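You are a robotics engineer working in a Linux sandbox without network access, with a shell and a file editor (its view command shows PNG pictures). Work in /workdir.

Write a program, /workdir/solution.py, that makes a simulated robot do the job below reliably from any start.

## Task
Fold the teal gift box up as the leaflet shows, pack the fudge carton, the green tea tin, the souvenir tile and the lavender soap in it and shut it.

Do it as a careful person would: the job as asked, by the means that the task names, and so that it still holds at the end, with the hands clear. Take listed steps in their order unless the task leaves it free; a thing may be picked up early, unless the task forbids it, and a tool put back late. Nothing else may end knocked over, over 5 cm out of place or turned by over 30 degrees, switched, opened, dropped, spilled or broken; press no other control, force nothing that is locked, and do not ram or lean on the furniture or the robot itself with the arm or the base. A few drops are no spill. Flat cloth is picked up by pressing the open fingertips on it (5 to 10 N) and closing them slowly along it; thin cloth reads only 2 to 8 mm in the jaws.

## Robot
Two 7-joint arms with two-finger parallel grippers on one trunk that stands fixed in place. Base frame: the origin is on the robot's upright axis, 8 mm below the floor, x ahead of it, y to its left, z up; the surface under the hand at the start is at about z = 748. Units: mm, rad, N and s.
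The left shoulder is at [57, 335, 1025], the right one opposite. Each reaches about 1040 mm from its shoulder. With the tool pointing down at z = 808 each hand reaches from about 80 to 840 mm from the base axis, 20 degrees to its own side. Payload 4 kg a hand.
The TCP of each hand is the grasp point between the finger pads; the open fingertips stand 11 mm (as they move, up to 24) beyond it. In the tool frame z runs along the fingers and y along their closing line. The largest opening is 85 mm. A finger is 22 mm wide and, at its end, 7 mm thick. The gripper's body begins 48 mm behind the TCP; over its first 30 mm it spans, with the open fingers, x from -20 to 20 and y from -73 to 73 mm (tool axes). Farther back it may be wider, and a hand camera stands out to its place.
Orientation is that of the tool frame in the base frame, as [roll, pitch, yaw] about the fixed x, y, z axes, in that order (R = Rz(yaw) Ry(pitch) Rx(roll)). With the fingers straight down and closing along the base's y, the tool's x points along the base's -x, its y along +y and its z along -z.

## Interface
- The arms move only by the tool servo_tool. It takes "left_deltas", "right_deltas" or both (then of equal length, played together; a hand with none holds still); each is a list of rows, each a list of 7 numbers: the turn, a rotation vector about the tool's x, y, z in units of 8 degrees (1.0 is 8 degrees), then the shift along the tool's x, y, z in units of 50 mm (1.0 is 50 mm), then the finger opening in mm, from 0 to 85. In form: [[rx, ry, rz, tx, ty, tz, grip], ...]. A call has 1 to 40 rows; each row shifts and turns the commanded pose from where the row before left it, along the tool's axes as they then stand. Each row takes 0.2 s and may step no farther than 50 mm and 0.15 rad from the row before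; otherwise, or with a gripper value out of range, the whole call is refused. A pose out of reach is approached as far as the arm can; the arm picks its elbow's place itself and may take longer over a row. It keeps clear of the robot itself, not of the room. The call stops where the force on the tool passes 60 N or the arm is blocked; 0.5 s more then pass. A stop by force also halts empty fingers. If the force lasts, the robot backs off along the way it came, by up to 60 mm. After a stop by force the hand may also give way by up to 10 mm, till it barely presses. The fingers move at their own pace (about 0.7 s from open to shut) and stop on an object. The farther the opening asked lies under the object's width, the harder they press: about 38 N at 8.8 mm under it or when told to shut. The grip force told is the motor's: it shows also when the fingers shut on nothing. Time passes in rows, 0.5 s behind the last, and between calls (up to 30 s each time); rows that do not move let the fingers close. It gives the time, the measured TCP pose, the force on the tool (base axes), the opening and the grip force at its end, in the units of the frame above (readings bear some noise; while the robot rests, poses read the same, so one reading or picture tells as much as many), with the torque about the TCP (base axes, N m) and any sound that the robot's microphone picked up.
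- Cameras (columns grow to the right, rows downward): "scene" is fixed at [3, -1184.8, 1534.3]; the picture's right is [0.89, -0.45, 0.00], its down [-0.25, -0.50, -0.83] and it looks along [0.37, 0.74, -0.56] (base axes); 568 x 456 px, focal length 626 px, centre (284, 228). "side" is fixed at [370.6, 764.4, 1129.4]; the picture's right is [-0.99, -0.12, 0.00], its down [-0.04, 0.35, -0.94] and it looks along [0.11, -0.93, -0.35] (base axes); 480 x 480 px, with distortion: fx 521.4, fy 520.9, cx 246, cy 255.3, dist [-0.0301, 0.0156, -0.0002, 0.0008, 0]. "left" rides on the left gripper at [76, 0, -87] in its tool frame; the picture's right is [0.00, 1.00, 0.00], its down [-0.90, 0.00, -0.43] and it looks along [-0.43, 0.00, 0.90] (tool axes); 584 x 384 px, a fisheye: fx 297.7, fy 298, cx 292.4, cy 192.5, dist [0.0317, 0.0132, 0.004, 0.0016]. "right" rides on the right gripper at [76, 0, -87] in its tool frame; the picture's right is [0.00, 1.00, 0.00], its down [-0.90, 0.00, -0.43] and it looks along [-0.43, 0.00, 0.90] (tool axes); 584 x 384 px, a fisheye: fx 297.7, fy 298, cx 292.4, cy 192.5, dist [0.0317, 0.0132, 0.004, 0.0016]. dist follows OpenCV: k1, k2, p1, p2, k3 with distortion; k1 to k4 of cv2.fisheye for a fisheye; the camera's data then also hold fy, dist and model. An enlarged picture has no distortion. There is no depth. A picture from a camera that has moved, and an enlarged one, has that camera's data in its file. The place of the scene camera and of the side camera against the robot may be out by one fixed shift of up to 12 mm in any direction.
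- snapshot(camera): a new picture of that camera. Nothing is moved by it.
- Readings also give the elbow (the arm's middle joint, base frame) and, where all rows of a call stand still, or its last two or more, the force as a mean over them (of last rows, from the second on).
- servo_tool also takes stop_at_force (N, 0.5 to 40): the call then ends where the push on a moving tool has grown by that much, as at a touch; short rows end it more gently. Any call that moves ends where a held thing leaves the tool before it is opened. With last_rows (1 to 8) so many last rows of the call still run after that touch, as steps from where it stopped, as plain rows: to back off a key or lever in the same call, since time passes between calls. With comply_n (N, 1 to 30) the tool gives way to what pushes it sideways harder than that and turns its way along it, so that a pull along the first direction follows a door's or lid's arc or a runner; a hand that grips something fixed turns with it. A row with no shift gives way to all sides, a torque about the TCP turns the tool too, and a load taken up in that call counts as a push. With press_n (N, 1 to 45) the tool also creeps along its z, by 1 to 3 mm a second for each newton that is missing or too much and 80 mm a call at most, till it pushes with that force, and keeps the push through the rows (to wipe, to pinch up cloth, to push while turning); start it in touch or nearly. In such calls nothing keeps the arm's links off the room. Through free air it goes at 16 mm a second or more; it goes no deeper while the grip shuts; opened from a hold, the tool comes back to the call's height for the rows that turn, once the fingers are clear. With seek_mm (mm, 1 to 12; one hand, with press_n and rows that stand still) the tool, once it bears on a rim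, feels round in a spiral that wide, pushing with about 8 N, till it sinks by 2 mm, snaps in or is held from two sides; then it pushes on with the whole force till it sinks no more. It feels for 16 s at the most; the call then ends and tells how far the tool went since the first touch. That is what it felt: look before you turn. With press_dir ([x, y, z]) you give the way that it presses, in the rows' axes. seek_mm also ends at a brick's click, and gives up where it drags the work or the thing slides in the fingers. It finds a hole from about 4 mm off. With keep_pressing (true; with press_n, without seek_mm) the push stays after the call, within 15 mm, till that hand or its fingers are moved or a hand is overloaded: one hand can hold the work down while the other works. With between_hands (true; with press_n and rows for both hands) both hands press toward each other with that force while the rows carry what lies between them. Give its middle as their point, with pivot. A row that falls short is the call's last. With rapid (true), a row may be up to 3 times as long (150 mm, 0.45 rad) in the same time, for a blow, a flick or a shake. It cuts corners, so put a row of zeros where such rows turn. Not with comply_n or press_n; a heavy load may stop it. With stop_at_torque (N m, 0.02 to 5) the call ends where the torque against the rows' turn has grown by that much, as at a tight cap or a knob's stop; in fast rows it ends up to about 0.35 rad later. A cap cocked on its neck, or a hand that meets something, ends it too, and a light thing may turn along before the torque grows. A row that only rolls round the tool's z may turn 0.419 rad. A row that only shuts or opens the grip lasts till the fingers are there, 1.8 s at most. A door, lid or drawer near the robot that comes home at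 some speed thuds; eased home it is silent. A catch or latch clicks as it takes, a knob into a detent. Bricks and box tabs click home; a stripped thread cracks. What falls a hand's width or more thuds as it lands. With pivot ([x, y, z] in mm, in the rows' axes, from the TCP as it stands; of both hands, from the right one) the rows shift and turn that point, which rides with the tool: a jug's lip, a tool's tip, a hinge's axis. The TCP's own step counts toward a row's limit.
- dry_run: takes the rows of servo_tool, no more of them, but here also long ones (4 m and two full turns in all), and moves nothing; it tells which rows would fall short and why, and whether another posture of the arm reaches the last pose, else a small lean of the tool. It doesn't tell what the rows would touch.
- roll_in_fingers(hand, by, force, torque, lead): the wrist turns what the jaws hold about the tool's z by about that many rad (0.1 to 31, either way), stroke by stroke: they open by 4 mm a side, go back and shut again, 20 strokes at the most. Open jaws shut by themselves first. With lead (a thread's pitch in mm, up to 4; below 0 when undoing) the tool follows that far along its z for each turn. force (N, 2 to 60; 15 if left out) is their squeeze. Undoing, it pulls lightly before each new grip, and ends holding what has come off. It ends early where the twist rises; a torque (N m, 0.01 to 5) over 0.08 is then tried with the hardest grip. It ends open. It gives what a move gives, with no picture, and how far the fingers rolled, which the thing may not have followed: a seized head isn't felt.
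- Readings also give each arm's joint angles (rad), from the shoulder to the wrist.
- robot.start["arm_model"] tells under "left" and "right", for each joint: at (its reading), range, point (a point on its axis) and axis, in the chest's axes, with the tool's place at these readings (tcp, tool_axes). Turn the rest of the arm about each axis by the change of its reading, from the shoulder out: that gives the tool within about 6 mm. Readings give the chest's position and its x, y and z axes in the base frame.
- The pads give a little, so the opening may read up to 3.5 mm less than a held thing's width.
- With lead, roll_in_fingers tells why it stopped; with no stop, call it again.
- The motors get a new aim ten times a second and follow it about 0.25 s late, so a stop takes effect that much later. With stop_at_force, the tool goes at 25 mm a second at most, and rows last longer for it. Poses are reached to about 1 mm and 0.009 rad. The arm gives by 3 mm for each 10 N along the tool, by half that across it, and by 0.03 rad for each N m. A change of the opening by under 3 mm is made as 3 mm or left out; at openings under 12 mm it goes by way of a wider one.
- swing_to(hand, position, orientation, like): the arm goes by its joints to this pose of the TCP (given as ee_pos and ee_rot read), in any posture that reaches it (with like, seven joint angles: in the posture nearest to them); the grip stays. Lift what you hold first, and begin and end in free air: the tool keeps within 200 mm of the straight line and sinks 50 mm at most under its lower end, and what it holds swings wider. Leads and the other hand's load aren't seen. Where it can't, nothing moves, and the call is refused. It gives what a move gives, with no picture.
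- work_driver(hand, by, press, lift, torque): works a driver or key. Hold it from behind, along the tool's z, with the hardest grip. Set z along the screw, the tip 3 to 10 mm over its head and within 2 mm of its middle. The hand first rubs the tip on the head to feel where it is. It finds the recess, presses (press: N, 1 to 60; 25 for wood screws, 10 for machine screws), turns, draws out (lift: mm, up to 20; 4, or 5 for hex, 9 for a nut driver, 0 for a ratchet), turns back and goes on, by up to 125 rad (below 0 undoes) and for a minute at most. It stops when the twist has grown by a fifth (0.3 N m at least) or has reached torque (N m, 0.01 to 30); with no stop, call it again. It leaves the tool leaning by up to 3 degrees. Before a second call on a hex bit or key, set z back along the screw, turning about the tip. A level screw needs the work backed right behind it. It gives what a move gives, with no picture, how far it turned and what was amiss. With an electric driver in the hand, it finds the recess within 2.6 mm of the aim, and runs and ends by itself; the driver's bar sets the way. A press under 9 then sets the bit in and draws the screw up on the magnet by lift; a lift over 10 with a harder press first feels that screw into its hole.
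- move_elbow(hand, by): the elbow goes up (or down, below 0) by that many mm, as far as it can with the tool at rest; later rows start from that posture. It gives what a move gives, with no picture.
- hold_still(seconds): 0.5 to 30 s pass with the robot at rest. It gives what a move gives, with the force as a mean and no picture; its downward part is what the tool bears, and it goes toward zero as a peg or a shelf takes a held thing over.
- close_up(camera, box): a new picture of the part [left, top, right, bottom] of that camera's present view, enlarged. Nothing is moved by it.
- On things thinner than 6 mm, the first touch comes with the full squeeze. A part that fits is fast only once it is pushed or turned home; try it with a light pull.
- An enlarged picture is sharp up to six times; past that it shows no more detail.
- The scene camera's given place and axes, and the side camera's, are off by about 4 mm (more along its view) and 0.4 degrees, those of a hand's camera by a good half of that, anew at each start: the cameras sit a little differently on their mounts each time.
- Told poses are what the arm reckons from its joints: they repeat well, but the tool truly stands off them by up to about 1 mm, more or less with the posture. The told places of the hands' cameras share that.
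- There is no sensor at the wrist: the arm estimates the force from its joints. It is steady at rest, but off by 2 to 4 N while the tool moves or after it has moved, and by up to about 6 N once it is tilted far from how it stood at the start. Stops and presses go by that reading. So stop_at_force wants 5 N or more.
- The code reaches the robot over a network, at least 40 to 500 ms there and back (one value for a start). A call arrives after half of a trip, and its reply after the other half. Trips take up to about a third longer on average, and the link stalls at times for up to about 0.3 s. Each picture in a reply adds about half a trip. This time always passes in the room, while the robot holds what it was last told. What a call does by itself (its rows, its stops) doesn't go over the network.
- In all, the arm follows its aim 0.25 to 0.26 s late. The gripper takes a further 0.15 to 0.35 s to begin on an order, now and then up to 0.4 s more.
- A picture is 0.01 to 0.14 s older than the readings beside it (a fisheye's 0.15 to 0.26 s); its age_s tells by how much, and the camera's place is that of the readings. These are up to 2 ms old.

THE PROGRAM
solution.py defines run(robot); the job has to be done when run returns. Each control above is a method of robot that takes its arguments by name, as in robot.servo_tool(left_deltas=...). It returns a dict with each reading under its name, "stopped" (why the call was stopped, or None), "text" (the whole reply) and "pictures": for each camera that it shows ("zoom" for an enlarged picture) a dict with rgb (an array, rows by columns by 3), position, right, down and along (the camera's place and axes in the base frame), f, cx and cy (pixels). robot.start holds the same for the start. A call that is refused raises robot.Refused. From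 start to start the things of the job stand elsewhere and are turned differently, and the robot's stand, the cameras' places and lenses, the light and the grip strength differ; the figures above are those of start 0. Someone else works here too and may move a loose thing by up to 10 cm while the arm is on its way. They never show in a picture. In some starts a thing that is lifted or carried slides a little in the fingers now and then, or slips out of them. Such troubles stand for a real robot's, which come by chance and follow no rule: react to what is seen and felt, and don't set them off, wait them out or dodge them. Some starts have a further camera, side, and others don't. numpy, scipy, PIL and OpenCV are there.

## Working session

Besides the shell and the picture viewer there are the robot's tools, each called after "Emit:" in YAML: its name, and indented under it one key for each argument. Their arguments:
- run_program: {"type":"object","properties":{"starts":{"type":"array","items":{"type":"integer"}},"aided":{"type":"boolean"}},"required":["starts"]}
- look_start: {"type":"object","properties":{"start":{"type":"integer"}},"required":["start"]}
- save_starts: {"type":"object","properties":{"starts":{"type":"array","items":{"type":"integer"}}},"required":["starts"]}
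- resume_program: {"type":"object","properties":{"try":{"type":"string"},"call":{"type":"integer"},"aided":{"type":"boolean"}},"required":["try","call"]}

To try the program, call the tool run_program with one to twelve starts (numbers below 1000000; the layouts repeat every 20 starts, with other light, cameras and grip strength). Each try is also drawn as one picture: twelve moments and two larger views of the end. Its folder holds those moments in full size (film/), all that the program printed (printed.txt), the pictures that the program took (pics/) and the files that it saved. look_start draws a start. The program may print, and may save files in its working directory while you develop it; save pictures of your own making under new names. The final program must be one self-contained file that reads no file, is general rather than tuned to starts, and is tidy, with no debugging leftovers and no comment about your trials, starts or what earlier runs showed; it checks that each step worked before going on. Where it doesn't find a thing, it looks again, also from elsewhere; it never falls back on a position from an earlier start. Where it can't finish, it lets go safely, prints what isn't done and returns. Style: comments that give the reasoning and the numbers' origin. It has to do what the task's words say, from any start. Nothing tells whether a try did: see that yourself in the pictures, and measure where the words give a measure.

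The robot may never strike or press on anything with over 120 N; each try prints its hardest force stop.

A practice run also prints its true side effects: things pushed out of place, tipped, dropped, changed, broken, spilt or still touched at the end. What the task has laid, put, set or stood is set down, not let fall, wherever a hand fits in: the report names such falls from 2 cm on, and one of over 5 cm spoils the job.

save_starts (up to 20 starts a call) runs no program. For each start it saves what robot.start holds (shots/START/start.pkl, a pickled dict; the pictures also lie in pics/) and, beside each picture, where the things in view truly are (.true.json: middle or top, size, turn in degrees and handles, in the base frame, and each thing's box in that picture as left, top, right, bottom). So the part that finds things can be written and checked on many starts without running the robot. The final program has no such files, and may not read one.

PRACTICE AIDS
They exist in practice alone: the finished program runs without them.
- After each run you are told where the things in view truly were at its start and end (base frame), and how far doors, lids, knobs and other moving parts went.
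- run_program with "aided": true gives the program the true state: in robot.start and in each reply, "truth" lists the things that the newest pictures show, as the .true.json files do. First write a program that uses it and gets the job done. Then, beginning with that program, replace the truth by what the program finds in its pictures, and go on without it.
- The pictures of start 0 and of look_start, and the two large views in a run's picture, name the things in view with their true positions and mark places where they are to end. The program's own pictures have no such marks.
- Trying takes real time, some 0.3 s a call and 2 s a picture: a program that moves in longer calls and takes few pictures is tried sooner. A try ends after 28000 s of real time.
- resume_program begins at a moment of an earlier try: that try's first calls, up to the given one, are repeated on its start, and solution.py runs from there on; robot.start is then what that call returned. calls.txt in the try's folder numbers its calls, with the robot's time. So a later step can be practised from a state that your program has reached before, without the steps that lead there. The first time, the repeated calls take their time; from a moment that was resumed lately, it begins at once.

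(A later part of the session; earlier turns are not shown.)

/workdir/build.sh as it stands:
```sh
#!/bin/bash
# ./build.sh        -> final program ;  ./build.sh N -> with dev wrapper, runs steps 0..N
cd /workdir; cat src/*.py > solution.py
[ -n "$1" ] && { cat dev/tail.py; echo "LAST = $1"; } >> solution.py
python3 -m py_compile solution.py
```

Emit:
run_program:
  starts: [210,211,212,213,214,215,216,217,218,219]

```text
start 210: the program ran to its end; ended at 702 s after 275 calls; force stops 0; side effects: none; picture: runs/037_start210/film.png
truly, at the start (base frame, mm): teal gift box middle [472.0, 142.0, 743.0], turned -176.0 degrees; fudge carton middle [545.0, 396.0, 752.0], turned -164.0 degrees; teal gift box inside top [472.0, 141.0, 745.0], turned -176.0 degrees; green tea tin middle [381.0, 403.0, 752.0], turned -12.0 degrees; souvenir tile middle [698.0, 368.0, 750.0], turned -12.0 degrees; lavender soap middle [510.0, -394.0, 752.0], turned 87.0 degrees; teal gift box right back ear middle [361.0, 21.0, 743.0], turned to 0.0 degrees (shut 90.0, open 0.0); teal gift box right lid wing middle [380.0, -92.0, 743.0], turned to 0.0 degrees (shut 90.0, open 0.0); teal gift box back wall middle [480.0, 28.0, 743.0], turned to -0.0 degrees (shut 90.0, open 0.0); teal gift box lid middle [488.0, -80.0, 743.0], turned to 0.0 degrees (shut 90.0, open 0.0); teal gift box right side middle [353.0, 134.0, 743.0], turned to 0.0 degrees (shut 90.0, open 0.0); teal gift box inner wall middle [459.0, 318.0, 743.0], turned to -0.0 degrees (shut 90.0, open 0.0); teal gift box lid flap middle [496.0, -184.0, 743.0], turned to 0.0 degrees (shut 90.0, open 0.0); teal gift box wall top middle [461.0, 287.0, 743.0], turned to -0.0 degrees (shut 90.0, open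 0.0); teal gift box left lid wing middle [597.0, -76.0, 743.0], turned to 0.0 degrees (shut 90.0, open 0.0); teal gift box left front ear middle [582.0, 263.0, 743.0], turned to -0.0 degrees (shut 90.0, open 0.0)
truly, at the end (base frame, mm): teal gift box middle [445.0, 35.0, 743.0], turned -172.0 degrees; fudge carton middle [405.0, 54.0, 755.0], turned 98.0 degrees; teal gift box inside top [445.0, 33.0, 745.0], turned -172.0 degrees; green tea tin middle [471.0, 71.0, 755.0], turned -69.0 degrees; souvenir tile middle [419.0, -18.0, 753.0], turned 7.0 degrees; lavender soap middle [485.0, 7.0, 755.0], turned 98.0 degrees; teal gift box wall top middle [434.0, 117.0, 799.0], turned to 83.1 degrees (shut 90.0, open 0.0); teal gift box front wall middle [433.0, 121.0, 771.0], turned to 89.5 degrees (shut 90.0, open 0.0); teal gift box left front ear middle [496.0, 126.0, 771.0], turned to 89.6 degrees (shut 90.0, open 0.0); teal gift box inner wall middle [434.0, 114.0, 772.0], turned to 96.1 degrees (shut 90.0, open 0.0); teal gift box lid flap middle [435.0, 109.0, 773.0], turned to 86.8 degrees (shut 90.0, open 0.0); teal gift box right front ear middle [372.0, 109.0, 771.0], turned to 89.6 degrees (shut 90.0, open 0.0); teal gift box right back ear middle [394.0, -56.0, 771.0], turned to 89.7 degrees (shut 90.0, open 0.0); teal gift box back wall middle [457.0, -52.0, 771.0], turned to 87.8 degrees (shut 90.0, open 0.0); teal gift box lid middle [446.0, 28.0, 797.0], turned to 93.1 degrees (shut 90.0, open 0.0); teal gift box left lid wing middle [528.0, 42.0, 776.0], turned to 99.2 degrees (shut 90.0, open 0.0)
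truly, parts that move: teal gift box right back ear turns from 90 (shut) to 0 (open) degrees: 0 at the start, -26.3 to 146.5 on the way, 89.7 at the end; teal gift box right lid wing turns from 90 (shut) to 0 (open) degrees: 0 at the start, 0 to 152.8 on the way, 90.3 at the end; teal gift box back wall turns from 90 (shut) to 0 (open) degrees: -0 at the start, -0 to 90.5 on the way, 87.8 at the end; teal gift box lid turns from 90 (shut) to 0 (open) degrees: 0 at the start, -1.2 to 93.1 on the way, 93.1 at the end; teal gift box right side turns from 90 (shut) to 0 (open) degrees: 0 at the start, 0 to 145.7 on the way, 89.4 at the end; teal gift box inner wall turns from 90 (shut) to 0 (open) degrees: -0 at the start, -3.3 to 108.7 on the way, 96.1 at the end; teal gift box lid flap turns from 90 (shut) to 0 (open) degrees: 0 at the start, -1.1 to 112 on the way, 86.8 at the end; teal gift box wall top turns from 90 (shut) to 0 (open) degrees: -0 at the start, -0 to 98.3 on the way, 83.1 at the end
The box is folded, packed and shut.

start 211: the program ran to its end; ended at 683 s after 310 calls; force stops 0; side effects: none; picture: runs/037_start211/film.png
truly, at the start (base frame, mm): teal gift box middle [467.0, 39.0, 736.0], turned -178.0 degrees; fudge carton middle [498.0, 310.0, 745.0], turned -111.0 degrees; teal gift box inside top [467.0, 38.0, 738.0], turned -178.0 degrees; green tea tin middle [289.0, 285.0, 745.0], turned -66.0 degrees; souvenir tile middle [628.0, 225.0, 743.0], turned 78.0 degrees; lavender soap middle [474.0, -396.0, 745.0], turned 43.0 degrees; teal gift box inner wall middle [460.0, 215.0, 736.0], turned to -0.0 degrees (shut 90.0, open 0.0); teal gift box back wall middle [472.0, -75.0, 736.0], turned to -0.0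 degrees (shut 90.0, open 0.0); teal gift box lid middle [476.0, -184.0, 736.0], turned to 0.0 degrees (shut 90.0, open 0.0); teal gift box right lid wing middle [368.0, -192.0, 736.0], turned to 0.0 degrees (shut 90.0, open 0.0); teal gift box right back ear middle [353.0, -78.0, 736.0], turned to 0.0 degrees (shut 90.0, open 0.0); teal gift box wall top middle [461.0, 184.0, 736.0], turned to -0.0 degrees (shut 90.0, open 0.0); teal gift box left front ear middle [581.0, 157.0, 736.0], turned to -0.0 degrees (shut 90.0, open 0.0); teal gift box left lid wing middle [585.0, -183.0, 736.0], turned to 0.0 degrees (shut 90.0, open 0.0); teal gift box left back ear middle [591.0, -68.0, 736.0], turned to 0.0 degrees (shut 90.0, open 0.0); teal gift box front wall middle [462.0, 154.0, 736.0], turned to -0.0 degrees (shut 90.0, open 0.0)
truly, at the end (base frame, mm): teal gift box middle [437.0, 33.0, 736.0], turned -180.0 degrees; fudge carton middle [403.0, 57.0, 748.0], turned -90.0 degrees; teal gift box inside top [437.0, 31.0, 738.0], turned -180.0 degrees; green tea tin middle [469.0, 66.0, 748.0], turned -123.0 degrees; souvenir tile middle [405.0, -14.0, 746.0], turned 0.0 degrees; lavender soap middle [475.0, 1.0, 748.0], turned 90.0 degrees; teal gift box wall top middle [437.0, 117.0, 792.0], turned to 85.1 degrees (shut 90.0, open 0.0); teal gift box front wall middle [437.0, 120.0, 764.0], turned to 89.5 degrees (shut 90.0, open 0.0); teal gift box inner wall middle [437.0, 113.0, 765.0], turned to 94.1 degrees (shut 90.0, open 0.0); teal gift box right front ear middle [375.0, 117.0, 764.0], turned to 89.6 degrees (shut 90.0, open 0.0); teal gift box lid flap middle [437.0, 108.0, 765.0], turned to 86.5 degrees (shut 90.0, open 0.0); teal gift box left front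 ear middle [500.0, 117.0, 764.0], turned to 89.6 degrees (shut 90.0, open 0.0); teal gift box back wall middle [437.0, -54.0, 764.0], turned to 87.8 degrees (shut 90.0, open 0.0); teal gift box right back ear middle [375.0, -50.0, 764.0], turned to 89.5 degrees (shut 90.0, open 0.0); teal gift box lid middle [437.0, 26.0, 790.0], turned to 93.3 degrees (shut 90.0, open 0.0); teal gift box left back ear middle [500.0, -50.0, 764.0], turned to 89.7 degrees (shut 90.0, open 0.0)
truly, parts that move: teal gift box inner wall turns from 90 (shut) to 0 (open) degrees: -0 at the start, -3.4 to 109.2 on the way, 94.1 at the end; teal gift box back wall turns from 90 (shut) to 0 (open) degrees: -0 at the start, -0.3 to 90.5 on the way, 87.8 at the end; teal gift box lid turns from 90 (shut) to 0 (open) degrees: 0 at the start, -1.1 to 93.3 on the way, 93.3 at the end; teal gift box right lid wing turns from 90 (shut) to 0 (open) degrees: 0 at the start, 0 to 166.8 on the way, 98.2 at the end; teal gift box right back ear turns from 90 (shut) to 0 (open) degrees: 0 at the start, -39 to 144.4 on the way, 89.5 at the end; teal gift box wall top turns from 90 (shut) to 0 (open) degrees: -0 at the start, -0 to 98.3 on the way, 85.1 at the end; teal gift box left front ear turns from 90 (shut) to 0 (open) degrees: -0 at the start, -39 to 147.6 on the way, 89.6 at the end; teal gift box left lid wing turns from 90 (shut) to 0 (open) degrees: 0 at the start, 0 to 158.3 on the way, 93.2 at the end
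The box is folded, packed and shut.

start 212: the program ran to its end; ended at 674 s after 287 calls; force stops 0; side effects: none; picture: runs/037_start212/film.png
truly, at the start (base frame, mm): teal gift box middle [474.0, -175.0, 736.0], turned 2.0 degrees; fudge carton middle [409.0, 312.0, 744.0], turned -58.0 degrees; teal gift box inside top [474.0, -173.0, 737.0], turned 2.0 degrees; green tea tin middle [503.0, 257.0, 745.0], turned 42.0 degrees; souvenir tile middle [705.0, 146.0, 742.0], turned -58.0 degrees; lavender soap middle [308.0, -404.0, 744.0], turned 135.0 degrees; teal gift box front wall middle [479.0, -289.0, 736.0], turned to -0.0 degrees (shut 90.0, open 0.0); teal gift box right side middle [593.0, -169.0, 736.0], turned to 0.0 degrees (shut 90.0, open 0.0); teal gift box wall top middle [480.0, -320.0, 736.0], turned to -0.0 degrees (shut 90.0, open 0.0); teal gift box right front ear middle [598.0, -282.0, 736.0], turned to -0.0 degrees (shut 90.0, open 0.0); gift box leaflet middle [734.0, -167.0, 867.0], turned -91.0 degrees; teal gift box back wall middle [469.0, -60.0, 736.0], turned to -0.0 degrees (shut 90.0, open 0.0); teal gift box inner wall middle [482.0, -350.0, 736.0], turned to -0.0 degrees (shut 90.0, open 0.0); teal gift box left side middle [355.0, -180.0, 736.0], turned to 0.0 degrees (shut 90.0, open 0.0); teal gift box right back ear middle [588.0, -57.0, 736.0], turned to 0.0 degrees (shut 90.0, open 0.0); teal gift box left front ear middle [360.0, -292.0, 736.0], turned to -0.0 degrees (shut 90.0, open 0.0)
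truly, at the end (base frame, mm): teal gift box middle [441.0, -33.0, 736.0], turned -3.0 degrees; fudge carton middle [404.0, -54.0, 747.0], turned -93.0 degrees; teal gift box inside top [441.0, -31.0, 737.0], turned -3.0 degrees; green tea tin middle [471.0, -68.0, 748.0], turned -18.0 degrees; souvenir tile middle [411.0, 17.0, 745.0], turned 177.0 degrees; lavender soap middle [478.0, 0.0, 747.0], turned -93.0 degrees; teal gift box wall top middle [437.0, -116.0, 791.0], turned to 82.8 degrees (shut 90.0, open 0.0); teal gift box front wall middle [437.0, -119.0, 764.0], turned to 89.5 degrees (shut 90.0, open 0.0); teal gift box inner wall middle [437.0, -112.0, 765.0], turned to 96.4 degrees (shut 90.0, open 0.0); teal gift box right front ear middle [499.0, -119.0, 764.0], turned to 89.6 degrees (shut 90.0, open 0.0); teal gift box lid flap middle [437.0, -108.0, 765.0], turned to 86.6 degrees (shut 90.0, open 0.0); teal gift box left front ear middle [374.0, -113.0, 764.0], turned to 89.6 degrees (shut 90.0, open 0.0); teal gift box back wall middle [446.0, 55.0, 764.0], turned to 87.8 degrees (shut 90.0, open 0.0); gift box leaflet middle [734.0, -167.0, 867.0], turned -91.0 degrees; teal gift box left back ear middle [383.0, 54.0, 764.0], turned to 89.7 degrees (shut 90.0, open 0.0); teal gift box lid middle [441.0, -26.0, 789.0], turned to 93.3 degrees (shut 90.0, open 0.0)
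truly, parts that move: teal gift box front wall turns from 90 (shut) to 0 (open) degrees: -0 at the start, -0 to 90.5 on the way, 89.5 at the end; teal gift box right side turns from 90 (shut) to 0 (open) degrees: 0 at the start, 0 to 153.7 on the way, 89.5 at the end; teal gift box wall top turns from 90 (shut) to 0 (open) degrees: -0 at the start, -0 to 98.4 on the way, 82.8 at the end; teal gift box right front ear turns from 90 (shut) to 0 (open) degrees: -0 at the start, -54.2 to 142.9 on the way, 89.6 at the end; teal gift box back wall turns from 90 (shut) to 0 (open) degrees: -0 at the start, -0 to 90.5 on the way, 87.8 at the end; teal gift box inner wall turns from 90 (shut) to 0 (open) degrees: -0 at the start, -2.3 to 108.4 on the way, 96.4 at the end; teal gift box left side turns from 90 (shut) to 0 (open) degrees: 0 at the start, 0 to 146.9 on the way, 88.8 at the end; teal gift box right back ear turns from 90 (shut) to 0 (open) degrees: 0 at the start, -54.2 to 143.2 on the way, 89.7 at the end
The box is folded, packed and shut.

start 213: the program ran to its end; ended at 678 s after 274 calls; force stops 0; side effects: none; picture: runs/037_start213/film.png
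truly, at the start (base frame, mm): teal gift box middle [528.0, 107.0, 744.0], turned -151.0 degrees; fudge carton middle [534.0, 494.0, 752.0], turned 170.0 degrees; teal gift box inside top [529.0, 105.0, 745.0], turned -151.0 degrees; green tea tin middle [624.0, 361.0, 753.0], turned -37.0 degrees; souvenir tile middle [386.0, 372.0, 750.0], turned 112.0 degrees; lavender soap middle [490.0, -253.0, 752.0], turned 162.0 degrees; teal gift box right back ear middle [479.0, -49.0, 744.0], turned to 0.0 degrees (shut 90.0, open 0.0); teal gift box right side middle [424.0, 49.0, 744.0], turned to 0.0 degrees (shut 90.0, open 0.0); teal gift box right lid wing middle [543.0, -144.0, 744.0], turned to 0.0 degrees (shut 90.0, open 0.0); teal gift box back wall middle [584.0, 7.0, 744.0], turned to -0.0 degrees (shut 90.0, open 0.0); teal gift box lid middle [636.0, -89.0, 744.0], turned to 0.0 degrees (shut 90.0, open 0.0); teal gift box right front ear middle [370.0, 148.0, 744.0], turned to -0.0 degrees (shut 90.0, open 0.0); teal gift box inner wall middle [443.0, 260.0, 744.0], turned to -0.0 degrees (shut 90.0, open 0.0); teal gift box wall top middle [458.0, 234.0, 744.0], turned to -0.0 degrees (shut 90.0, open 0.0); teal gift box front wall middle [473.0, 207.0, 744.0], turned to -0.0 degrees (shut 90.0, open 0.0); teal gift box left back ear middle [687.0, 66.0, 744.0], turned to 0.0 degrees (shut 90.0, open 0.0)
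truly, at the end (base frame, mm): teal gift box middle [473.0, 66.0, 744.0], turned 179.0 degrees; fudge carton middle [437.0, 91.0, 755.0], turned 89.0 degrees; teal gift box inside top [473.0, 64.0, 745.0], turned 179.0 degrees; green tea tin middle [506.0, 100.0, 756.0], turned -91.0 degrees; souvenir tile middle [440.0, 18.0, 753.0], turned 89.0 degrees; lavender soap middle [510.0, 33.0, 755.0], turned -90.0 degrees; teal gift box wall top middle [474.0, 149.0, 799.0], turned to 84.3 degrees (shut 90.0, open 0.0); teal gift box right front ear middle [411.0, 150.0, 772.0], turned to 89.6 degrees (shut 90.0, open 0.0); teal gift box front wall middle [474.0, 152.0, 771.0], turned to 89.5 degrees (shut 90.0, open 0.0); teal gift box inner wall middle [474.0, 145.0, 772.0], turned to 95.0 degrees (shut 90.0, open 0.0); teal gift box lid flap middle [474.0, 141.0, 773.0], turned to 86.6 degrees (shut 90.0, open 0.0); teal gift box left front ear middle [536.0, 148.0, 772.0], turned to 89.6 degrees (shut 90.0, open 0.0); teal gift box lid middle [473.0, 59.0, 797.0], turned to 93.3 degrees (shut 90.0, open 0.0); teal gift box right lid wing middle [388.0, 62.0, 776.0], turned to 94.4 degrees (shut 90.0, open 0.0); teal gift box right side middle [381.0, 66.0, 771.0], turned to 89.5 degrees (shut 90.0, open 0.0); teal gift box left lid wing middle [557.0, 61.0, 776.0], turned to 97.0 degrees (shut 90.0, open 0.0)
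truly, parts that move: teal gift box right back ear turns from 90 (shut) to 0 (open) degrees: 0 at the start, -37.3 to 143.5 on the way, 89.7 at the end; teal gift box right side turns from 90 (shut) to 0 (open) degrees: 0 at the start, 0 to 149.1 on the way, 89.5 at the end; teal gift box right lid wing turns from 90 (shut) to 0 (open) degrees: 0 at the start, 0 to 159.9 on the way, 94.4 at the end; teal gift box back wall turns from 90 (shut) to 0 (open) degrees: -0 at the start, -0 to 90.5 on the way, 87.8 at the end; teal gift box lid turns from 90 (shut) to 0 (open) degrees: 0 at the start, -1.1 to 93.3 on the way, 93.3 at the end; teal gift box right front ear turns from 90 (shut) to 0 (open) degrees: -0 at the start, -37.4 to 146.4 on the way, 89.6 at the end; teal gift box inner wall turns from 90 (shut) to 0 (open) degrees: -0 at the start, -3.8 to 109.5 on the way, 95 at the end; teal gift box wall top turns from 90 (shut) to 0 (open) degrees: -0 at the start, -0 to 98.4 on the way, 84.3 at the end
The box is folded, packed and shut.

start 214: the program ran to its end; ended at 618 s after 277 calls; force stops 0; side effects: none; picture: runs/037_start214/film.png
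truly, at the start (base frame, mm): teal gift box middle [502.0, 91.0, 743.0], turned -172.0 degrees; fudge carton middle [403.0, 400.0, 752.0], turned -157.0 degrees; teal gift box inside top [502.0, 89.0, 745.0], turned -172.0 degrees; green tea tin middle [716.0, 328.0, 752.0], turned 24.0 degrees; souvenir tile middle [363.0, 250.0, 750.0], turned 101.0 degrees; lavender soap middle [436.0, -417.0, 752.0], turned 169.0 degrees; teal gift box right back ear middle [400.0, -37.0, 743.0], turned to 0.0 degrees (shut 90.0, open 0.0); teal gift box back wall middle [518.0, -22.0, 743.0], turned to -0.0 degrees (shut 90.0, open 0.0); teal gift box right lid wing middle [426.0, -149.0, 743.0], turned to 0.0 degrees (shut 90.0, open 0.0); teal gift box lid middle [533.0, -130.0, 743.0], turned to 0.0 degrees (shut 90.0, open 0.0); teal gift box right side middle [384.0, 74.0, 743.0], turned to 0.0 degrees (shut 90.0, open 0.0); teal gift box left back ear middle [636.0, -4.0, 743.0], turned to 0.0 degrees (shut 90.0, open 0.0); teal gift box left lid wing middle [641.0, -118.0, 743.0], turned to 0.0 degrees (shut 90.0, open 0.0); teal gift box lid flap middle [548.0, -233.0, 743.0], turned to 0.0 degrees (shut 90.0, open 0.0); teal gift box inner wall middle [478.0, 265.0, 743.0], turned to -0.0 degrees (shut 90.0, open 0.0); teal gift box left side middle [620.0, 108.0, 743.0], turned to 0.0 degrees (shut 90.0, open 0.0)
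truly, at the end (base frame, mm): teal gift box middle [483.0, 75.0, 743.0], turned 180.0 degrees; fudge carton middle [447.0, 100.0, 755.0], turned 90.0 degrees; teal gift box inside top [483.0, 73.0, 745.0], turned 180.0 degrees; green tea tin middle [513.0, 108.0, 755.0], turned -31.0 degrees; souvenir tile middle [450.0, 26.0, 753.0], turned 0.0 degrees; lavender soap middle [519.0, 41.0, 755.0], turned -89.0 degrees; teal gift box wall top middle [483.0, 158.0, 799.0], turned to 82.5 degrees (shut 90.0, open 0.0); teal gift box right front ear middle [420.0, 158.0, 771.0], turned to 89.6 degrees (shut 90.0, open 0.0); teal gift box front wall middle [483.0, 162.0, 771.0], turned to 89.5 degrees (shut 90.0, open 0.0); teal gift box inner wall middle [483.0, 155.0, 772.0], turned to 96.7 degrees (shut 90.0, open 0.0); teal gift box lid flap middle [483.0, 150.0, 772.0], turned to 86.6 degrees (shut 90.0, open 0.0); teal gift box left front ear middle [545.0, 158.0, 771.0], turned to 89.6 degrees (shut 90.0, open 0.0); teal gift box lid middle [483.0, 68.0, 797.0], turned to 93.3 degrees (shut 90.0, open 0.0); teal gift box right lid wing middle [398.0, 71.0, 775.0], turned to 95.4 degrees (shut 90.0, open 0.0); teal gift box right side middle [391.0, 75.0, 771.0], turned to 89.5 degrees (shut 90.0, open 0.0); teal gift box left lid wing middle [568.0, 71.0, 775.0], turned to 95.0 degrees (shut 90.0, open 0.0)
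truly, parts that move: teal gift box right back ear turns from 90 (shut) to 0 (open) degrees: 0 at the start, -27.9 to 143.5 on the way, 89.5 at the end; teal gift box back wall turns from 90 (shut) to 0 (open) degrees: -0 at the start, -0 to 90.5 on the way, 87.9 at the end; teal gift box right lid wing turns from 90 (shut) to 0 (open) degrees: 0 at the start, 0 to 161.6 on the way, 95.4 at the end; teal gift box lid turns from 90 (shut) to 0 (open) degrees: 0 at the start, -1.1 to 93.3 on the way, 93.3 at the end; teal gift box right side turns from 90 (shut) to 0 (open) degrees: 0 at the start, 0 to 146.8 on the way, 89.5 at the end; teal gift box left back ear turns from 90 (shut) to 0 (open) degrees: 0 at the start, -27.9 to 142.9 on the way, 89.5 at the end; teal gift box left lid wing turns from 90 (shut) to 0 (open) degrees: 0 at the start, 0 to 161.5 on the way, 95 at the end; teal gift box lid flap turns from 90 (shut) to 0 (open) degrees: 0 at the start, -1.1 to 111.2 on the way, 86.6 at the end
The box is folded, packed and shut.

start 215: the program ran to its end; ended at 685 s after 286 calls; force stops 0; side effects: none; picture: runs/037_start215/film.png
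truly, at the start (base frame, mm): teal gift box middle [399.0, 256.0, 739.0], turned 170.0 degrees; fudge carton middle [590.0, 486.0, 747.0], turned 94.0 degrees; teal gift box inside top [398.0, 254.0, 740.0], turned 170.0 degrees; green tea tin middle [632.0, 257.0, 748.0], turned -122.0 degrees; souvenir tile middle [479.0, 566.0, 745.0], turned -71.0 degrees; lavender soap middle [495.0, -94.0, 747.0], turned -24.0 degrees; teal gift box lid middle [359.0, 36.0, 739.0], turned to -0.0 degrees (shut 90.0, open 0.0); teal gift box left lid wing middle [465.0, 13.0, 739.0], turned to 0.0 degrees (shut 90.0, open 0.0); teal gift box back wall middle [378.0, 143.0, 739.0], turned to -0.0 degrees (shut 90.0, open 0.0); teal gift box lid flap middle [340.0, -67.0, 739.0], turned to 0.0 degrees (shut 90.0, open 0.0); teal gift box right lid wing middle [252.0, 52.0, 739.0], turned to 0.0 degrees (shut 90.0, open 0.0); teal gift box left back ear middle [496.0, 124.0, 739.0], turned to 0.0 degrees (shut 90.0, open 0.0); teal gift box right back ear middle [262.0, 166.0, 739.0], turned to 0.0 degrees (shut 90.0, open 0.0); teal gift box inner wall middle [430.0, 428.0, 739.0], turned to -0.0 degrees (shut 90.0, open 0.0); teal gift box wall top middle [424.0, 399.0, 739.0], turned to -0.0 degrees (shut 90.0, open 0.0); teal gift box front wall middle [419.0, 368.0, 739.0], turned to -0.0 degrees (shut 90.0, open 0.0)
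truly, at the end (base frame, mm): teal gift box middle [491.0, 77.0, 739.0], turned -179.0 degrees; fudge carton middle [456.0, 101.0, 750.0], turned 91.0 degrees; teal gift box inside top [491.0, 76.0, 740.0], turned -179.0 degrees; green tea tin middle [524.0, 110.0, 751.0], turned -135.0 degrees; souvenir tile middle [462.0, 28.0, 748.0], turned -179.0 degrees; lavender soap middle [526.0, 43.0, 750.0], turned 91.0 degrees; teal gift box wall top middle [490.0, 161.0, 794.0], turned to 83.8 degrees (shut 90.0, open 0.0); teal gift box right front ear middle [428.0, 160.0, 766.0], turned to 89.6 degrees (shut 90.0, open 0.0); teal gift box front wall middle [490.0, 164.0, 766.0], turned to 89.5 degrees (shut 90.0, open 0.0); teal gift box inner wall middle [490.0, 157.0, 767.0], turned to 95.4 degrees (shut 90.0, open 0.0); teal gift box lid flap middle [490.0, 152.0, 768.0], turned to 86.7 degrees (shut 90.0, open 0.0); teal gift box left front ear middle [553.0, 161.0, 767.0], turned to 89.6 degrees (shut 90.0, open 0.0); teal gift box lid middle [491.0, 70.0, 792.0], turned to 93.1 degrees (shut 90.0, open 0.0); teal gift box right lid wing middle [406.0, 72.0, 771.0], turned to 93.9 degrees (shut 90.0, open 0.0); teal gift box right side middle [400.0, 76.0, 766.0], turned to 89.8 degrees (shut 90.0, open 0.0); teal gift box left lid wing middle [577.0, 74.0, 771.0], turned to 93.7 degrees (shut 90.0, open 0.0)
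truly, parts that move: teal gift box lid turns from 90 (shut) to 0 (open) degrees: -0 at the start, -1 to 93.1 on the way, 93.1 at the end; teal gift box left lid wing turns from 90 (shut) to 0 (open) degrees: 0 at the start, 0 to 159.2 on the way, 93.7 at the end; teal gift box back wall turns from 90 (shut) to 0 (open) degrees: -0 at the start, -0.3 to 90.5 on the way, 87.8 at the end; teal gift box lid flap turns from 90 (shut) to 0 (open) degrees: 0 at the start, -1.6 to 110.6 on the way, 86.7 at the end; teal gift box right lid wing turns from 90 (shut) to 0 (open) degrees: 0 at the start, 0 to 159.3 on the way, 93.9 at the end; teal gift box left back ear turns from 90 (shut) to 0 (open) degrees: 0 at the start, -27.9 to 143.4 on the way, 89.7 at the end; teal gift box right back ear turns from 90 (shut) to 0 (open) degrees: 0 at the start, -44.8 to 144.2 on the way, 89.5 at the end; teal gift box inner wall turns from 90 (shut) to 0 (open) degrees: -0 at the start, -3.6 to 103.2 on the way, 95.4 at the end
The box is folded, packed and shut.

start 216: the program ran to its end; ended at 711 s after 301 calls; force stops 0; side effects: none; picture: runs/037_start216/film.png
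truly, at the start (base frame, mm): teal gift box middle [632.0, 53.0, 734.0], turned 145.0 degrees; fudge carton middle [523.0, 370.0, 743.0], turned 115.0 degrees; teal gift box inside top [631.0, 51.0, 736.0], turned 145.0 degrees; green tea tin middle [504.0, 247.0, 743.0], turned 10.0 degrees; souvenir tile middle [622.0, 278.0, 741.0], turned -1.0 degrees; lavender soap middle [493.0, -404.0, 743.0], turned -145.0 degrees; teal gift box lid middle [506.0, -131.0, 734.0], turned to 0.0 degrees (shut 90.0, open 0.0); teal gift box right lid wing middle [414.0, -73.0, 734.0], turned to 0.0 degrees (shut 90.0, open 0.0); teal gift box lid flap middle [447.0, -217.0, 734.0], turned to 0.0 degrees (shut 90.0, open 0.0); teal gift box right front ear middle [598.0, 213.0, 734.0], turned to -0.0 degrees (shut 90.0, open 0.0); teal gift box right side middle [534.0, 120.0, 734.0], turned to 0.0 degrees (shut 90.0, open 0.0); teal gift box back wall middle [567.0, -42.0, 734.0], turned to -0.0 degrees (shut 90.0, open 0.0); teal gift box left lid wing middle [593.0, -196.0, 734.0], turned to 0.0 degrees (shut 90.0, open 0.0); teal gift box right back ear middle [470.0, 27.0, 734.0], turned to 0.0 degrees (shut 90.0, open 0.0); teal gift box left back ear middle [666.0, -108.0, 734.0], turned to 0.0 degrees (shut 90.0, open 0.0); teal gift box front wall middle [697.0, 147.0, 734.0], turned to -0.0 degrees (shut 90.0, open 0.0)
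truly, at the end (base frame, mm): teal gift box middle [524.0, 123.0, 734.0], turned -177.0 degrees; fudge carton middle [487.0, 145.0, 746.0], turned 93.0 degrees; teal gift box inside top [524.0, 121.0, 736.0], turned -177.0 degrees; green tea tin middle [554.0, 157.0, 746.0], turned -43.0 degrees; souvenir tile middle [495.0, 72.0, 744.0], turned -87.0 degrees; lavender soap middle [562.0, 89.0, 746.0], turned -87.0 degrees; teal gift box wall top middle [520.0, 206.0, 790.0], turned to 83.7 degrees (shut 90.0, open 0.0); teal gift box right front ear middle [458.0, 203.0, 762.0], turned to 89.6 degrees (shut 90.0, open 0.0); teal gift box front wall middle [520.0, 209.0, 762.0], turned to 89.5 degrees (shut 90.0, open 0.0); teal gift box inner wall middle [520.0, 202.0, 763.0], turned to 95.5 degrees (shut 90.0, open 0.0); teal gift box lid flap middle [520.0, 198.0, 763.0], turned to 86.5 degrees (shut 90.0, open 0.0); teal gift box left front ear middle [582.0, 209.0, 762.0], turned to 89.6 degrees (shut 90.0, open 0.0); teal gift box lid middle [524.0, 116.0, 787.0], turned to 93.4 degrees (shut 90.0, open 0.0); teal gift box right lid wing middle [439.0, 114.0, 766.0], turned to 94.3 degrees (shut 90.0, open 0.0); teal gift box right side middle [432.0, 118.0, 762.0], turned to 89.5 degrees (shut 90.0, open 0.0); teal gift box left lid wing middle [609.0, 123.0, 766.0], turned to 96.4 degrees (shut 90.0, open 0.0)
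truly, parts that move: teal gift box lid turns from 90 (shut) to 0 (open) degrees: 0 at the start, -1.1 to 93.4 on the way, 93.4 at the end; teal gift box right lid wing turns from 90 (shut) to 0 (open) degrees: 0 at the start, 0 to 159.8 on the way, 94.3 at the end; teal gift box lid flap turns from 90 (shut) to 0 (open) degrees: 0 at the start, -1.5 to 109.3 on the way, 86.5 at the end; teal gift box right front ear turns from 90 (shut) to 0 (open) degrees: -0 at the start, -34.5 to 145.1 on the way, 89.6 at the end; teal gift box right side turns from 90 (shut) to 0 (open) degrees: 0 at the start, -0.1 to 148.4 on the way, 89.5 at the end; teal gift box back wall turns from 90 (shut) to 0 (open) degrees: -0 at the start, -0.1 to 90.5 on the way, 87.8 at the end; teal gift box left lid wing turns from 90 (shut) to 0 (open) degrees: 0 at the start, 0 to 163.5 on the way, 96.4 at the end; teal gift box right back ear turns from 90 (shut) to 0 (open) degrees: 0 at the start, -34.4 to 144.6 on the way, 89.6 at the end
The box is folded, packed and shut.

start 217: the program ran to its end; ended at 720 s after 297 calls; force stops 0; side effects: none; picture: runs/037_start217/film.png
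truly, at the start (base frame, mm): teal gift box middle [551.0, 85.0, 742.0], turned 142.0 degrees; fudge carton middle [595.0, 492.0, 750.0], turned 114.0 degrees; teal gift box inside top [550.0, 83.0, 743.0], turned 142.0 degrees; green tea tin middle [802.0, 356.0, 751.0], turned 13.0 degrees; souvenir tile middle [489.0, 305.0, 748.0], turned 106.0 degrees; lavender soap middle [523.0, -279.0, 750.0], turned -90.0 degrees; teal gift box back wall middle [481.0, -5.0, 742.0], turned to -0.0 degrees (shut 90.0, open 0.0); teal gift box lid middle [414.0, -91.0, 742.0], turned to 0.0 degrees (shut 90.0, open 0.0); teal gift box left lid wing middle [497.0, -161.0, 742.0], turned to 0.0 degrees (shut 90.0, open 0.0); teal gift box left back ear middle [576.0, -77.0, 742.0], turned to 0.0 degrees (shut 90.0, open 0.0); teal gift box right lid wing middle [326.0, -28.0, 742.0], turned to 0.0 degrees (shut 90.0, open 0.0); teal gift box right back ear middle [388.0, 69.0, 742.0], turned to 0.0 degrees (shut 90.0, open 0.0); teal gift box lid flap middle [350.0, -174.0, 742.0], turned to 0.0 degrees (shut 90.0, open 0.0); teal gift box right front ear middle [526.0, 247.0, 742.0], turned to -0.0 degrees (shut 90.0, open 0.0); teal gift box left side middle [645.0, 11.0, 742.0], turned to -0.0 degrees (shut 90.0, open 0.0); teal gift box right side middle [457.0, 158.0, 742.0], turned to 0.0 degrees (shut 90.0, open 0.0)
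truly, at the end (base frame, mm): teal gift box middle [486.0, 80.0, 742.0], turned -180.0 degrees; fudge carton middle [450.0, 104.0, 753.0], turned 90.0 degrees; teal gift box inside top [486.0, 78.0, 743.0], turned -180.0 degrees; green tea tin middle [518.0, 115.0, 754.0], turned -45.0 degrees; souvenir tile middle [454.0, 31.0, 751.0], turned 0.0 degrees; lavender soap middle [522.0, 46.0, 753.0], turned -90.0 degrees; teal gift box wall top middle [486.0, 164.0, 797.0], turned to 85.6 degrees (shut 90.0, open 0.0); teal gift box right front ear middle [424.0, 164.0, 769.0], turned to 89.6 degrees (shut 90.0, open 0.0); teal gift box front wall middle [486.0, 167.0, 770.0], turned to 89.5 degrees (shut 90.0, open 0.0); teal gift box inner wall middle [486.0, 160.0, 770.0], turned to 93.7 degrees (shut 90.0, open 0.0); teal gift box lid flap middle [486.0, 155.0, 771.0], turned to 86.7 degrees (shut 90.0, open 0.0); teal gift box left front ear middle [548.0, 164.0, 770.0], turned to 89.6 degrees (shut 90.0, open 0.0); teal gift box lid middle [486.0, 73.0, 796.0], turned to 93.2 degrees (shut 90.0, open 0.0); teal gift box right lid wing middle [401.0, 76.0, 774.0], turned to 94.1 degrees (shut 90.0, open 0.0); teal gift box right side middle [395.0, 80.0, 770.0], turned to 90.1 degrees (shut 90.0, open 0.0); teal gift box left lid wing middle [570.0, 76.0, 774.0], turned to 96.7 degrees (shut 90.0, open 0.0)
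truly, parts that move: teal gift box back wall turns from 90 (shut) to 0 (open) degrees: -0 at the start, -0 to 90.5 on the way, 87.8 at the end; teal gift box lid turns from 90 (shut) to 0 (open) degrees: 0 at the start, -1.1 to 93.2 on the way, 93.2 at the end; teal gift box left lid wing turns from 90 (shut) to 0 (open) degrees: 0 at the start, 0 to 164.1 on the way, 96.7 at the end; teal gift box left back ear turns from 90 (shut) to 0 (open) degrees: 0 at the start, -28.8 to 143.6 on the way, 89.7 at the end; teal gift box right lid wing turns from 90 (shut) to 0 (open) degrees: 0 at the start, 0 to 159.2 on the way, 94.1 at the end; teal gift box right back ear turns from 90 (shut) to 0 (open) degrees: 0 at the start, -40.5 to 146 on the way, 89.5 at the end; teal gift box lid flap turns from 90 (shut) to 0 (open) degrees: 0 at the start, -1.8 to 112.7 on the way, 86.7 at the end; teal gift box right front ear turns from 90 (shut) to 0 (open) degrees: -0 at the start, -40.6 to 145.1 on the way, 89.6 at the end
The box is folded, packed and shut.

start 218: the program ran to its end; ended at 626 s after 276 calls; force stops 0; side effects: none; picture: runs/037_start218/film.png
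truly, at the start (base frame, mm): teal gift box middle [386.0, 95.0, 738.0], turned -174.0 degrees; fudge carton middle [380.0, 390.0, 747.0], turned 46.0 degrees; teal gift box inside top [386.0, 94.0, 740.0], turned -174.0 degrees; green tea tin middle [701.0, 274.0, 747.0], turned 19.0 degrees; souvenir tile middle [500.0, 375.0, 745.0], turned -131.0 degrees; lavender soap middle [566.0, -347.0, 747.0], turned 133.0 degrees; teal gift box back wall middle [398.0, -18.0, 738.0], turned to -0.0 degrees (shut 90.0, open 0.0); teal gift box right back ear middle [279.0, -29.0, 738.0], turned to 0.0 degrees (shut 90.0, open 0.0); teal gift box lid middle [409.0, -127.0, 738.0], turned to 0.0 degrees (shut 90.0, open 0.0); teal gift box right lid wing middle [302.0, -141.0, 738.0], turned to 0.0 degrees (shut 90.0, open 0.0); teal gift box left back ear middle [516.0, -4.0, 738.0], turned to 0.0 degrees (shut 90.0, open 0.0); teal gift box right side middle [267.0, 83.0, 738.0], turned to -0.0 degrees (shut 90.0, open 0.0); teal gift box left lid wing middle [517.0, -119.0, 738.0], turned to 0.0 degrees (shut 90.0, open 0.0); teal gift box inner wall middle [368.0, 270.0, 738.0], turned to -0.0 degrees (shut 90.0, open 0.0); teal gift box left side middle [505.0, 108.0, 738.0], turned to 0.0 degrees (shut 90.0, open 0.0); teal gift box wall top middle [371.0, 240.0, 738.0], turned to -0.0 degrees (shut 90.0, open 0.0)
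truly, at the end (base frame, mm): teal gift box middle [482.0, 75.0, 738.0], turned -180.0 degrees; fudge carton middle [446.0, 97.0, 750.0], turned -90.0 degrees; teal gift box inside top [482.0, 73.0, 740.0], turned -180.0 degrees; green tea tin middle [513.0, 107.0, 750.0], turned -136.0 degrees; souvenir tile middle [451.0, 25.0, 748.0], turned -180.0 degrees; lavender soap middle [517.0, 39.0, 750.0], turned -90.0 degrees; teal gift box wall top middle [482.0, 158.0, 794.0], turned to 84.0 degrees (shut 90.0, open 0.0); teal gift box right front ear middle [419.0, 158.0, 766.0], turned to 89.6 degrees (shut 90.0, open 0.0); teal gift box front wall middle [482.0, 162.0, 766.0], turned to 89.5 degrees (shut 90.0, open 0.0); teal gift box inner wall middle [482.0, 154.0, 767.0], turned to 95.2 degrees (shut 90.0, open 0.0); teal gift box lid flap middle [482.0, 150.0, 768.0], turned to 86.7 degrees (shut 90.0, open 0.0); teal gift box left front ear middle [544.0, 158.0, 766.0], turned to 89.6 degrees (shut 90.0, open 0.0); teal gift box lid middle [482.0, 68.0, 792.0], turned to 93.1 degrees (shut 90.0, open 0.0); teal gift box right lid wing middle [397.0, 71.0, 771.0], turned to 94.6 degrees (shut 90.0, open 0.0); teal gift box right side middle [390.0, 74.0, 766.0], turned to 89.4 degrees (shut 90.0, open 0.0); teal gift box left lid wing middle [567.0, 71.0, 771.0], turned to 95.8 degrees (shut 90.0, open 0.0)
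truly, parts that move: teal gift box back wall turns from 90 (shut) to 0 (open) degrees: -0 at the start, -0.1 to 90.5 on the way, 87.8 at the end; teal gift box right back ear turns from 90 (shut) to 0 (open) degrees: 0 at the start, -32.3 to 144.1 on the way, 89.5 at the end; teal gift box lid turns from 90 (shut) to 0 (open) degrees: 0 at the start, -1.2 to 93.1 on the way, 93.1 at the end; teal gift box right lid wing turns from 90 (shut) to 0 (open) degrees: 0 at the start, 0 to 160.5 on the way, 94.6 at the end; teal gift box left back ear turns from 90 (shut) to 0 (open) degrees: 0 at the start, -38.1 to 142.3 on the way, 89.7 at the end; teal gift box right side turns from 90 (shut) to 0 (open) degrees: -0 at the start, -0 to 147.9 on the way, 89.4 at the end; teal gift box left lid wing turns from 90 (shut) to 0 (open) degrees: 0 at the start, 0 to 162.9 on the way, 95.8 at the end; teal gift box inner wall turns from 90 (shut) to 0 (open) degrees: -0 at the start, -3.7 to 109.4 on the way, 95.2 at the end
The box is folded, packed and shut.

start 219: the program ran to its end; ended at 620 s after 274 calls; force stops 0; side effects: none; picture: runs/037_start219/film.png
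truly, at the start (base frame, mm): teal gift box middle [664.0, -197.0, 744.0], turned 15.0 degrees; fudge carton middle [478.0, 366.0, 752.0], turned -177.0 degrees; teal gift box inside top [663.0, -196.0, 745.0], turned 15.0 degrees; green tea tin middle [769.0, 171.0, 753.0], turned -55.0 degrees; souvenir tile middle [743.0, 292.0, 750.0], turned -56.0 degrees; lavender soap middle [486.0, -446.0, 752.0], turned -77.0 degrees; teal gift box left back ear middle [519.0, -121.0, 744.0], turned to 0.0 degrees (shut 90.0, open 0.0); teal gift box left side middle [549.0, -229.0, 744.0], turned to 0.0 degrees (shut 90.0, open 0.0); teal gift box back wall middle [633.0, -87.0, 744.0], turned to -0.0 degrees (shut 90.0, open 0.0); teal gift box lid flap middle [576.0, 118.0, 744.0], turned to 0.0 degrees (shut 90.0, open 0.0); teal gift box left lid wing middle [499.0, -8.0, 744.0], turned to 0.0 degrees (shut 90.0, open 0.0); teal gift box left front ear middle [579.0, -338.0, 744.0], turned to -0.0 degrees (shut 90.0, open 0.0); teal gift box lid middle [604.0, 18.0, 744.0], turned to 0.0 degrees (shut 90.0, open 0.0); teal gift box front wall middle [694.0, -308.0, 744.0], turned to -0.0 degrees (shut 90.0, open 0.0); teal gift box wall top middle [702.0, -337.0, 744.0], turned to -0.0 degrees (shut 90.0, open 0.0); teal gift box right back ear middle [748.0, -57.0, 744.0], turned to 0.0 degrees (shut 90.0, open 0.0)
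truly, at the end (base frame, mm): teal gift box middle [504.0, -94.0, 744.0], turned -4.0 degrees; fudge carton middle [467.0, -114.0, 755.0], turned 86.0 degrees; teal gift box inside top [504.0, -92.0, 745.0], turned -4.0 degrees; green tea tin middle [534.0, -128.0, 756.0], turned -124.0 degrees; souvenir tile middle [475.0, -42.0, 753.0], turned -94.0 degrees; lavender soap middle [542.0, -62.0, 755.0], turned -94.0 degrees; teal gift box wall top middle [498.0, -177.0, 799.0], turned to 83.7 degrees (shut 90.0, open 0.0); teal gift box left front ear middle [436.0, -173.0, 771.0], turned to 89.6 degrees (shut 90.0, open 0.0); teal gift box front wall middle [498.0, -180.0, 771.0], turned to 89.5 degrees (shut 90.0, open 0.0); teal gift box inner wall middle [498.0, -173.0, 772.0], turned to 95.5 degrees (shut 90.0, open 0.0); teal gift box lid flap middle [499.0, -169.0, 773.0], turned to 86.7 degrees (shut 90.0, open 0.0); teal gift box right front ear middle [561.0, -181.0, 772.0], turned to 89.6 degrees (shut 90.0, open 0.0); teal gift box lid middle [504.0, -86.0, 797.0], turned to 93.1 degrees (shut 90.0, open 0.0); teal gift box left lid wing middle [418.0, -84.0, 776.0], turned to 92.8 degrees (shut 90.0, open 0.0); teal gift box left side middle [412.0, -88.0, 771.0], turned to 89.7 degrees (shut 90.0, open 0.0); teal gift box right lid wing middle [589.0, -95.0, 776.0], turned to 95.4 degrees (shut 90.0, open 0.0)
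truly, parts that move: teal gift box left back ear turns from 90 (shut) to 0 (open) degrees: 0 at the start, -44.9 to 145.2 on the way, 89.5 at the end; teal gift box left side turns from 90 (shut) to 0 (open) degrees: 0 at the start, 0 to 151 on the way, 89.7 at the end; teal gift box back wall turns from 90 (shut) to 0 (open) degrees: -0 at the start, -0.1 to 90.5 on the way, 87.8 at the end; teal gift box lid flap turns from 90 (shut) to 0 (open) degrees: 0 at the start, -1.2 to 110.9 on the way, 86.7 at the end; teal gift box left lid wing turns from 90 (shut) to 0 (open) degrees: 0 at the start, 0 to 157.4 on the way, 92.8 at the end; teal gift box left front ear turns from 90 (shut) to 0 (open) degrees: -0 at the start, -44.9 to 144.4 on the way, 89.6 at the end; teal gift box lid turns from 90 (shut) to 0 (open) degrees: 0 at the start, -1.1 to 93.1 on the way, 93.1 at the end; teal gift box front wall turns from 90 (shut) to 0 (open) degrees: -0 at the start, -0 to 90.5 on the way, 89.5 at the end
The box is folded, packed and shut.
```

```bash
cd /workdir; cat dev/tail.py; cat tmp/lg.sh; ./build.sh 5
```

```text
# ================= development wrapper (not part of the final program)
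import builtins, sys, pickle, glob, traceback
np.set_printoptions(suppress=True, precision=1, linewidth=220)
def print(*a):
    if __name__ == 'lib': return builtins.print(*a)
    with open('log.txt', 'a') as f: builtins.print(*a, file=f)
DEV = dict(T={}, n=0, job=None, hist=[], pics=[], seen={})
def short(k): return ''.join(w[0] for w in k.split())
def tname(k):
    job = DEV['job']; m = job.box is not None and job.box.mirrored
    k = k.replace('teal gift box ', '').replace('lid wing', 'wing').replace('lid flap', 'flap')
    return k.replace('left', 'near' if m else 'far').replace('right', 'far' if m else 'near')
class Spy:
    def __init__(s, robot): s.r = robot; s.start = robot.start; s.Refused = robot.Refused; s.note(robot.start)
    def note(s, r):
        for t in r.get('truth') or []: DEV['T'][t['name']] = t
        for l in r.get('text', '').split('\n'):
            if l.startswith(('heard', 'stopped')) or 'reach' in l or 'limit' in l: print('   NOTE', l[:150]); DEV['stop'] = l.startswith('stopped')
        return r
    def __getattr__(s, k):
        def call(**kw): DEV['n'] += 1; return s.note(getattr(s.r, k)(**kw))
        return call
def where():
    fs = [f for f in traceback.extract_stack() if hasattr(Job, f.name) and f.name not in ('look', 'locate', '__init__')]
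    return f'{fs[-1].name}:{fs[-1].lineno}' if fs else ''
def boxerr(box):
    b = DEV['T'].get('teal gift box')
    if not b or box is None: return ''
    e = box.to_box([*b['centre'][:2], b['foot_top_z'][0]])
    return 'true(%.0f,%.0f,%.0f %.1f°%s)' % (*e, wrap(b['yaw'] + 90 - box.state['heading']), ' t%d' % b['tilt'] if b['tilt'] else '')
def angles():
    o = ''
    for k, v in sorted(DEV['T'].items()):
        if 'now' in v and abs(v['now'] - DEV['seen'].get(k, 0)) > 1.2: DEV['seen'][k] = v['now']; o += f" {short(tname(k)) if 'wing' not in k else tname(k)[0] + 'W'}={v['now']:.0f}"
    return o
_move = Arms.move
def move(self, paths, **kw):
    try: _move(self, paths, **kw)
    finally:
        box = DEV['job'].box; t = ''
        if __name__ == 'lib': self.robot.r.flush(where(), box)
        elif box is not None:
            for h in (HANDS if DEV.pop('stop', 0) else paths): t += ' %s %.0f,%.0f,%.0f g%.0f,%.0f,%.0f F%.0f,%.0f,%.0f w%.1f/%.0f' % (h[0], *box.to_box(self.tips(h)), *(self.give(h) @ box.axes), *(np.array(self.reading[h + '_contact_force']) @ box.axes), self.pose(h).grip, self.reading[h + '_finger_force'])
            print(f"#{DEV['n']} {self.reading['time']:.0f}s {where()}{t} |{angles()} {boxerr(box)}".replace('-0,', '0,').replace('-0 ', '0 '))
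Arms.move = move
_picture = Arms.picture
def picture(self, camera):
    p = _picture(self, camera); job = DEV['job']
    if __name__ != 'lib':
        pickle.dump(dict(data=p.data, mount=p.mount.copy(), where=where(), T=dict(DEV['T']), state=job.box and dict(job.box.state), cam=camera), open('p%03d.pkl' % DEV['n'], 'wb'))
    return p
Arms.picture = picture
_fit = fit_box
def fit_box(box, pictures, spreads, *a, **kw):
    b, n = _fit(box, pictures, spreads, *a, **kw)
    print(f"  FIT #{DEV['n']} {where()} n={n}", ' '.join(f'{short(k)}={b.state[k]:.1f}' for k in spreads), boxerr(b), angles(), *kw.get('mounts', ()))
    return b, n
_search = Gift.search
def search(self, picture, middle, radius):
    r = _search(self, picture, middle, radius); t = DEV['T'].get(self.name)
    if r[0] > .5 or radius < 200: print(f'  SEE {self.name} r{radius} {r[0]:.2f}', r[1], 'true', t and r[0] and np.array([*t['centre'][:2], t['foot_top_z'][0]]) - r[1])
    return r
Gift.search = search
_ear = ear_angle
def ear_angle(*a):
    r = _ear(*a); print('  EAR', a[2], r); return r
_lik = likeliest
def likeliest(box, pictures, changes):
    if 'x' not in changes[0] and any('wing' in k or 'flap' in k for c in changes for k in c): print('  LIK', [(*c.items(), round(agreement(box.varied(c), pictures))) for c in changes], angles())
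    return _lik(box, pictures, changes)
def key(r): return (round(r['time'], 1), tuple(r['left_ee_pos']), tuple(r['right_ee_pos']))
def run(robot):
    job = DEV['job'] = Job(Spy(robot)); first = 0; arms = job.arms
    if robot.start['time'] > 0:
        for f in sorted(glob.glob('/workdir/runs/*/steps.pkl'))[::-1]:
            v = [v for k, v in pickle.load(open(f, 'rb')) if np.abs(np.subtract(k[1:], key(robot.start)[1:])).max() < 0.8 and abs(k[0] - robot.start['time']) < 6]
            if v:
                first, DEV['n'], aim, mounts, state, gifts, table, T = v[0]; DEV['T'] = {**T, **DEV['T']}
                arms.aim = {h: Pose(*p) for h, p in aim.items()}; arms.mounts.update(mounts)
                job.box = Box(0, 0, 0, state['heading']).varied(state); job.front, job.back = HANDS[::-1] if job.box.mirrored else HANDS
                for g, (p, t) in zip(job.gifts, gifts): g.place, g.turn = p, t
                job.table = Table.__new__(Table); job.table.__dict__.update(table); job.work_place = job.box.varied(table.get('wp', {})); print('restored', f, first); break
        else: return print('no saved state')
    for i, (name, step) in enumerate(job.steps()):
        if i < first or i > LAST: continue
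        print(f"== STEP {i} {name} after call {DEV['n']} t={arms.reading['time']:.0f}")
        try: step()
        except (Failed, robot.Refused) as e:
            print('FAILED', name, e)
            if __name__ != 'lib':
                for c in ('scene', 'left', 'right'): arms.picture(c)
                print(angles(), arms.reading['left_joint angles'], arms.reading['right_joint angles'])
            return
        except Exception: return print('CRASH', traceback.format_exc())
        if __name__ == 'lib': continue
        DEV['hist'].append((key(arms.reading), (i + 1, DEV['n'], {h: tuple(p) for h, p in arms.aim.items()}, {k: v.copy() for k, v in arms.mounts.items()}, dict(job.box.state), [(g.place, g.turn) for g in job.gifts], {**job.table.__dict__, 'wp': job.work_place.state if job.work_place else {}}, dict(DEV['T']))))
        pickle.dump(DEV['hist'], open('steps.pkl', 'wb'))
    print('DONE', f"t={arms.reading['time']:.0f} call {DEV['n']}")
#!/bin/bash
# lg.sh RUN FROM_PATTERN TO_PATTERN
sed -n "/$2/,/$3/p" /workdir/runs/$1/log.txt | awk '!/FIT/ || $2!=p {print} {p=$2}' | sed 's/^\(#[0-9]*\) [0-9]*s /\1 /' | cut -c1-${4:-170}
```

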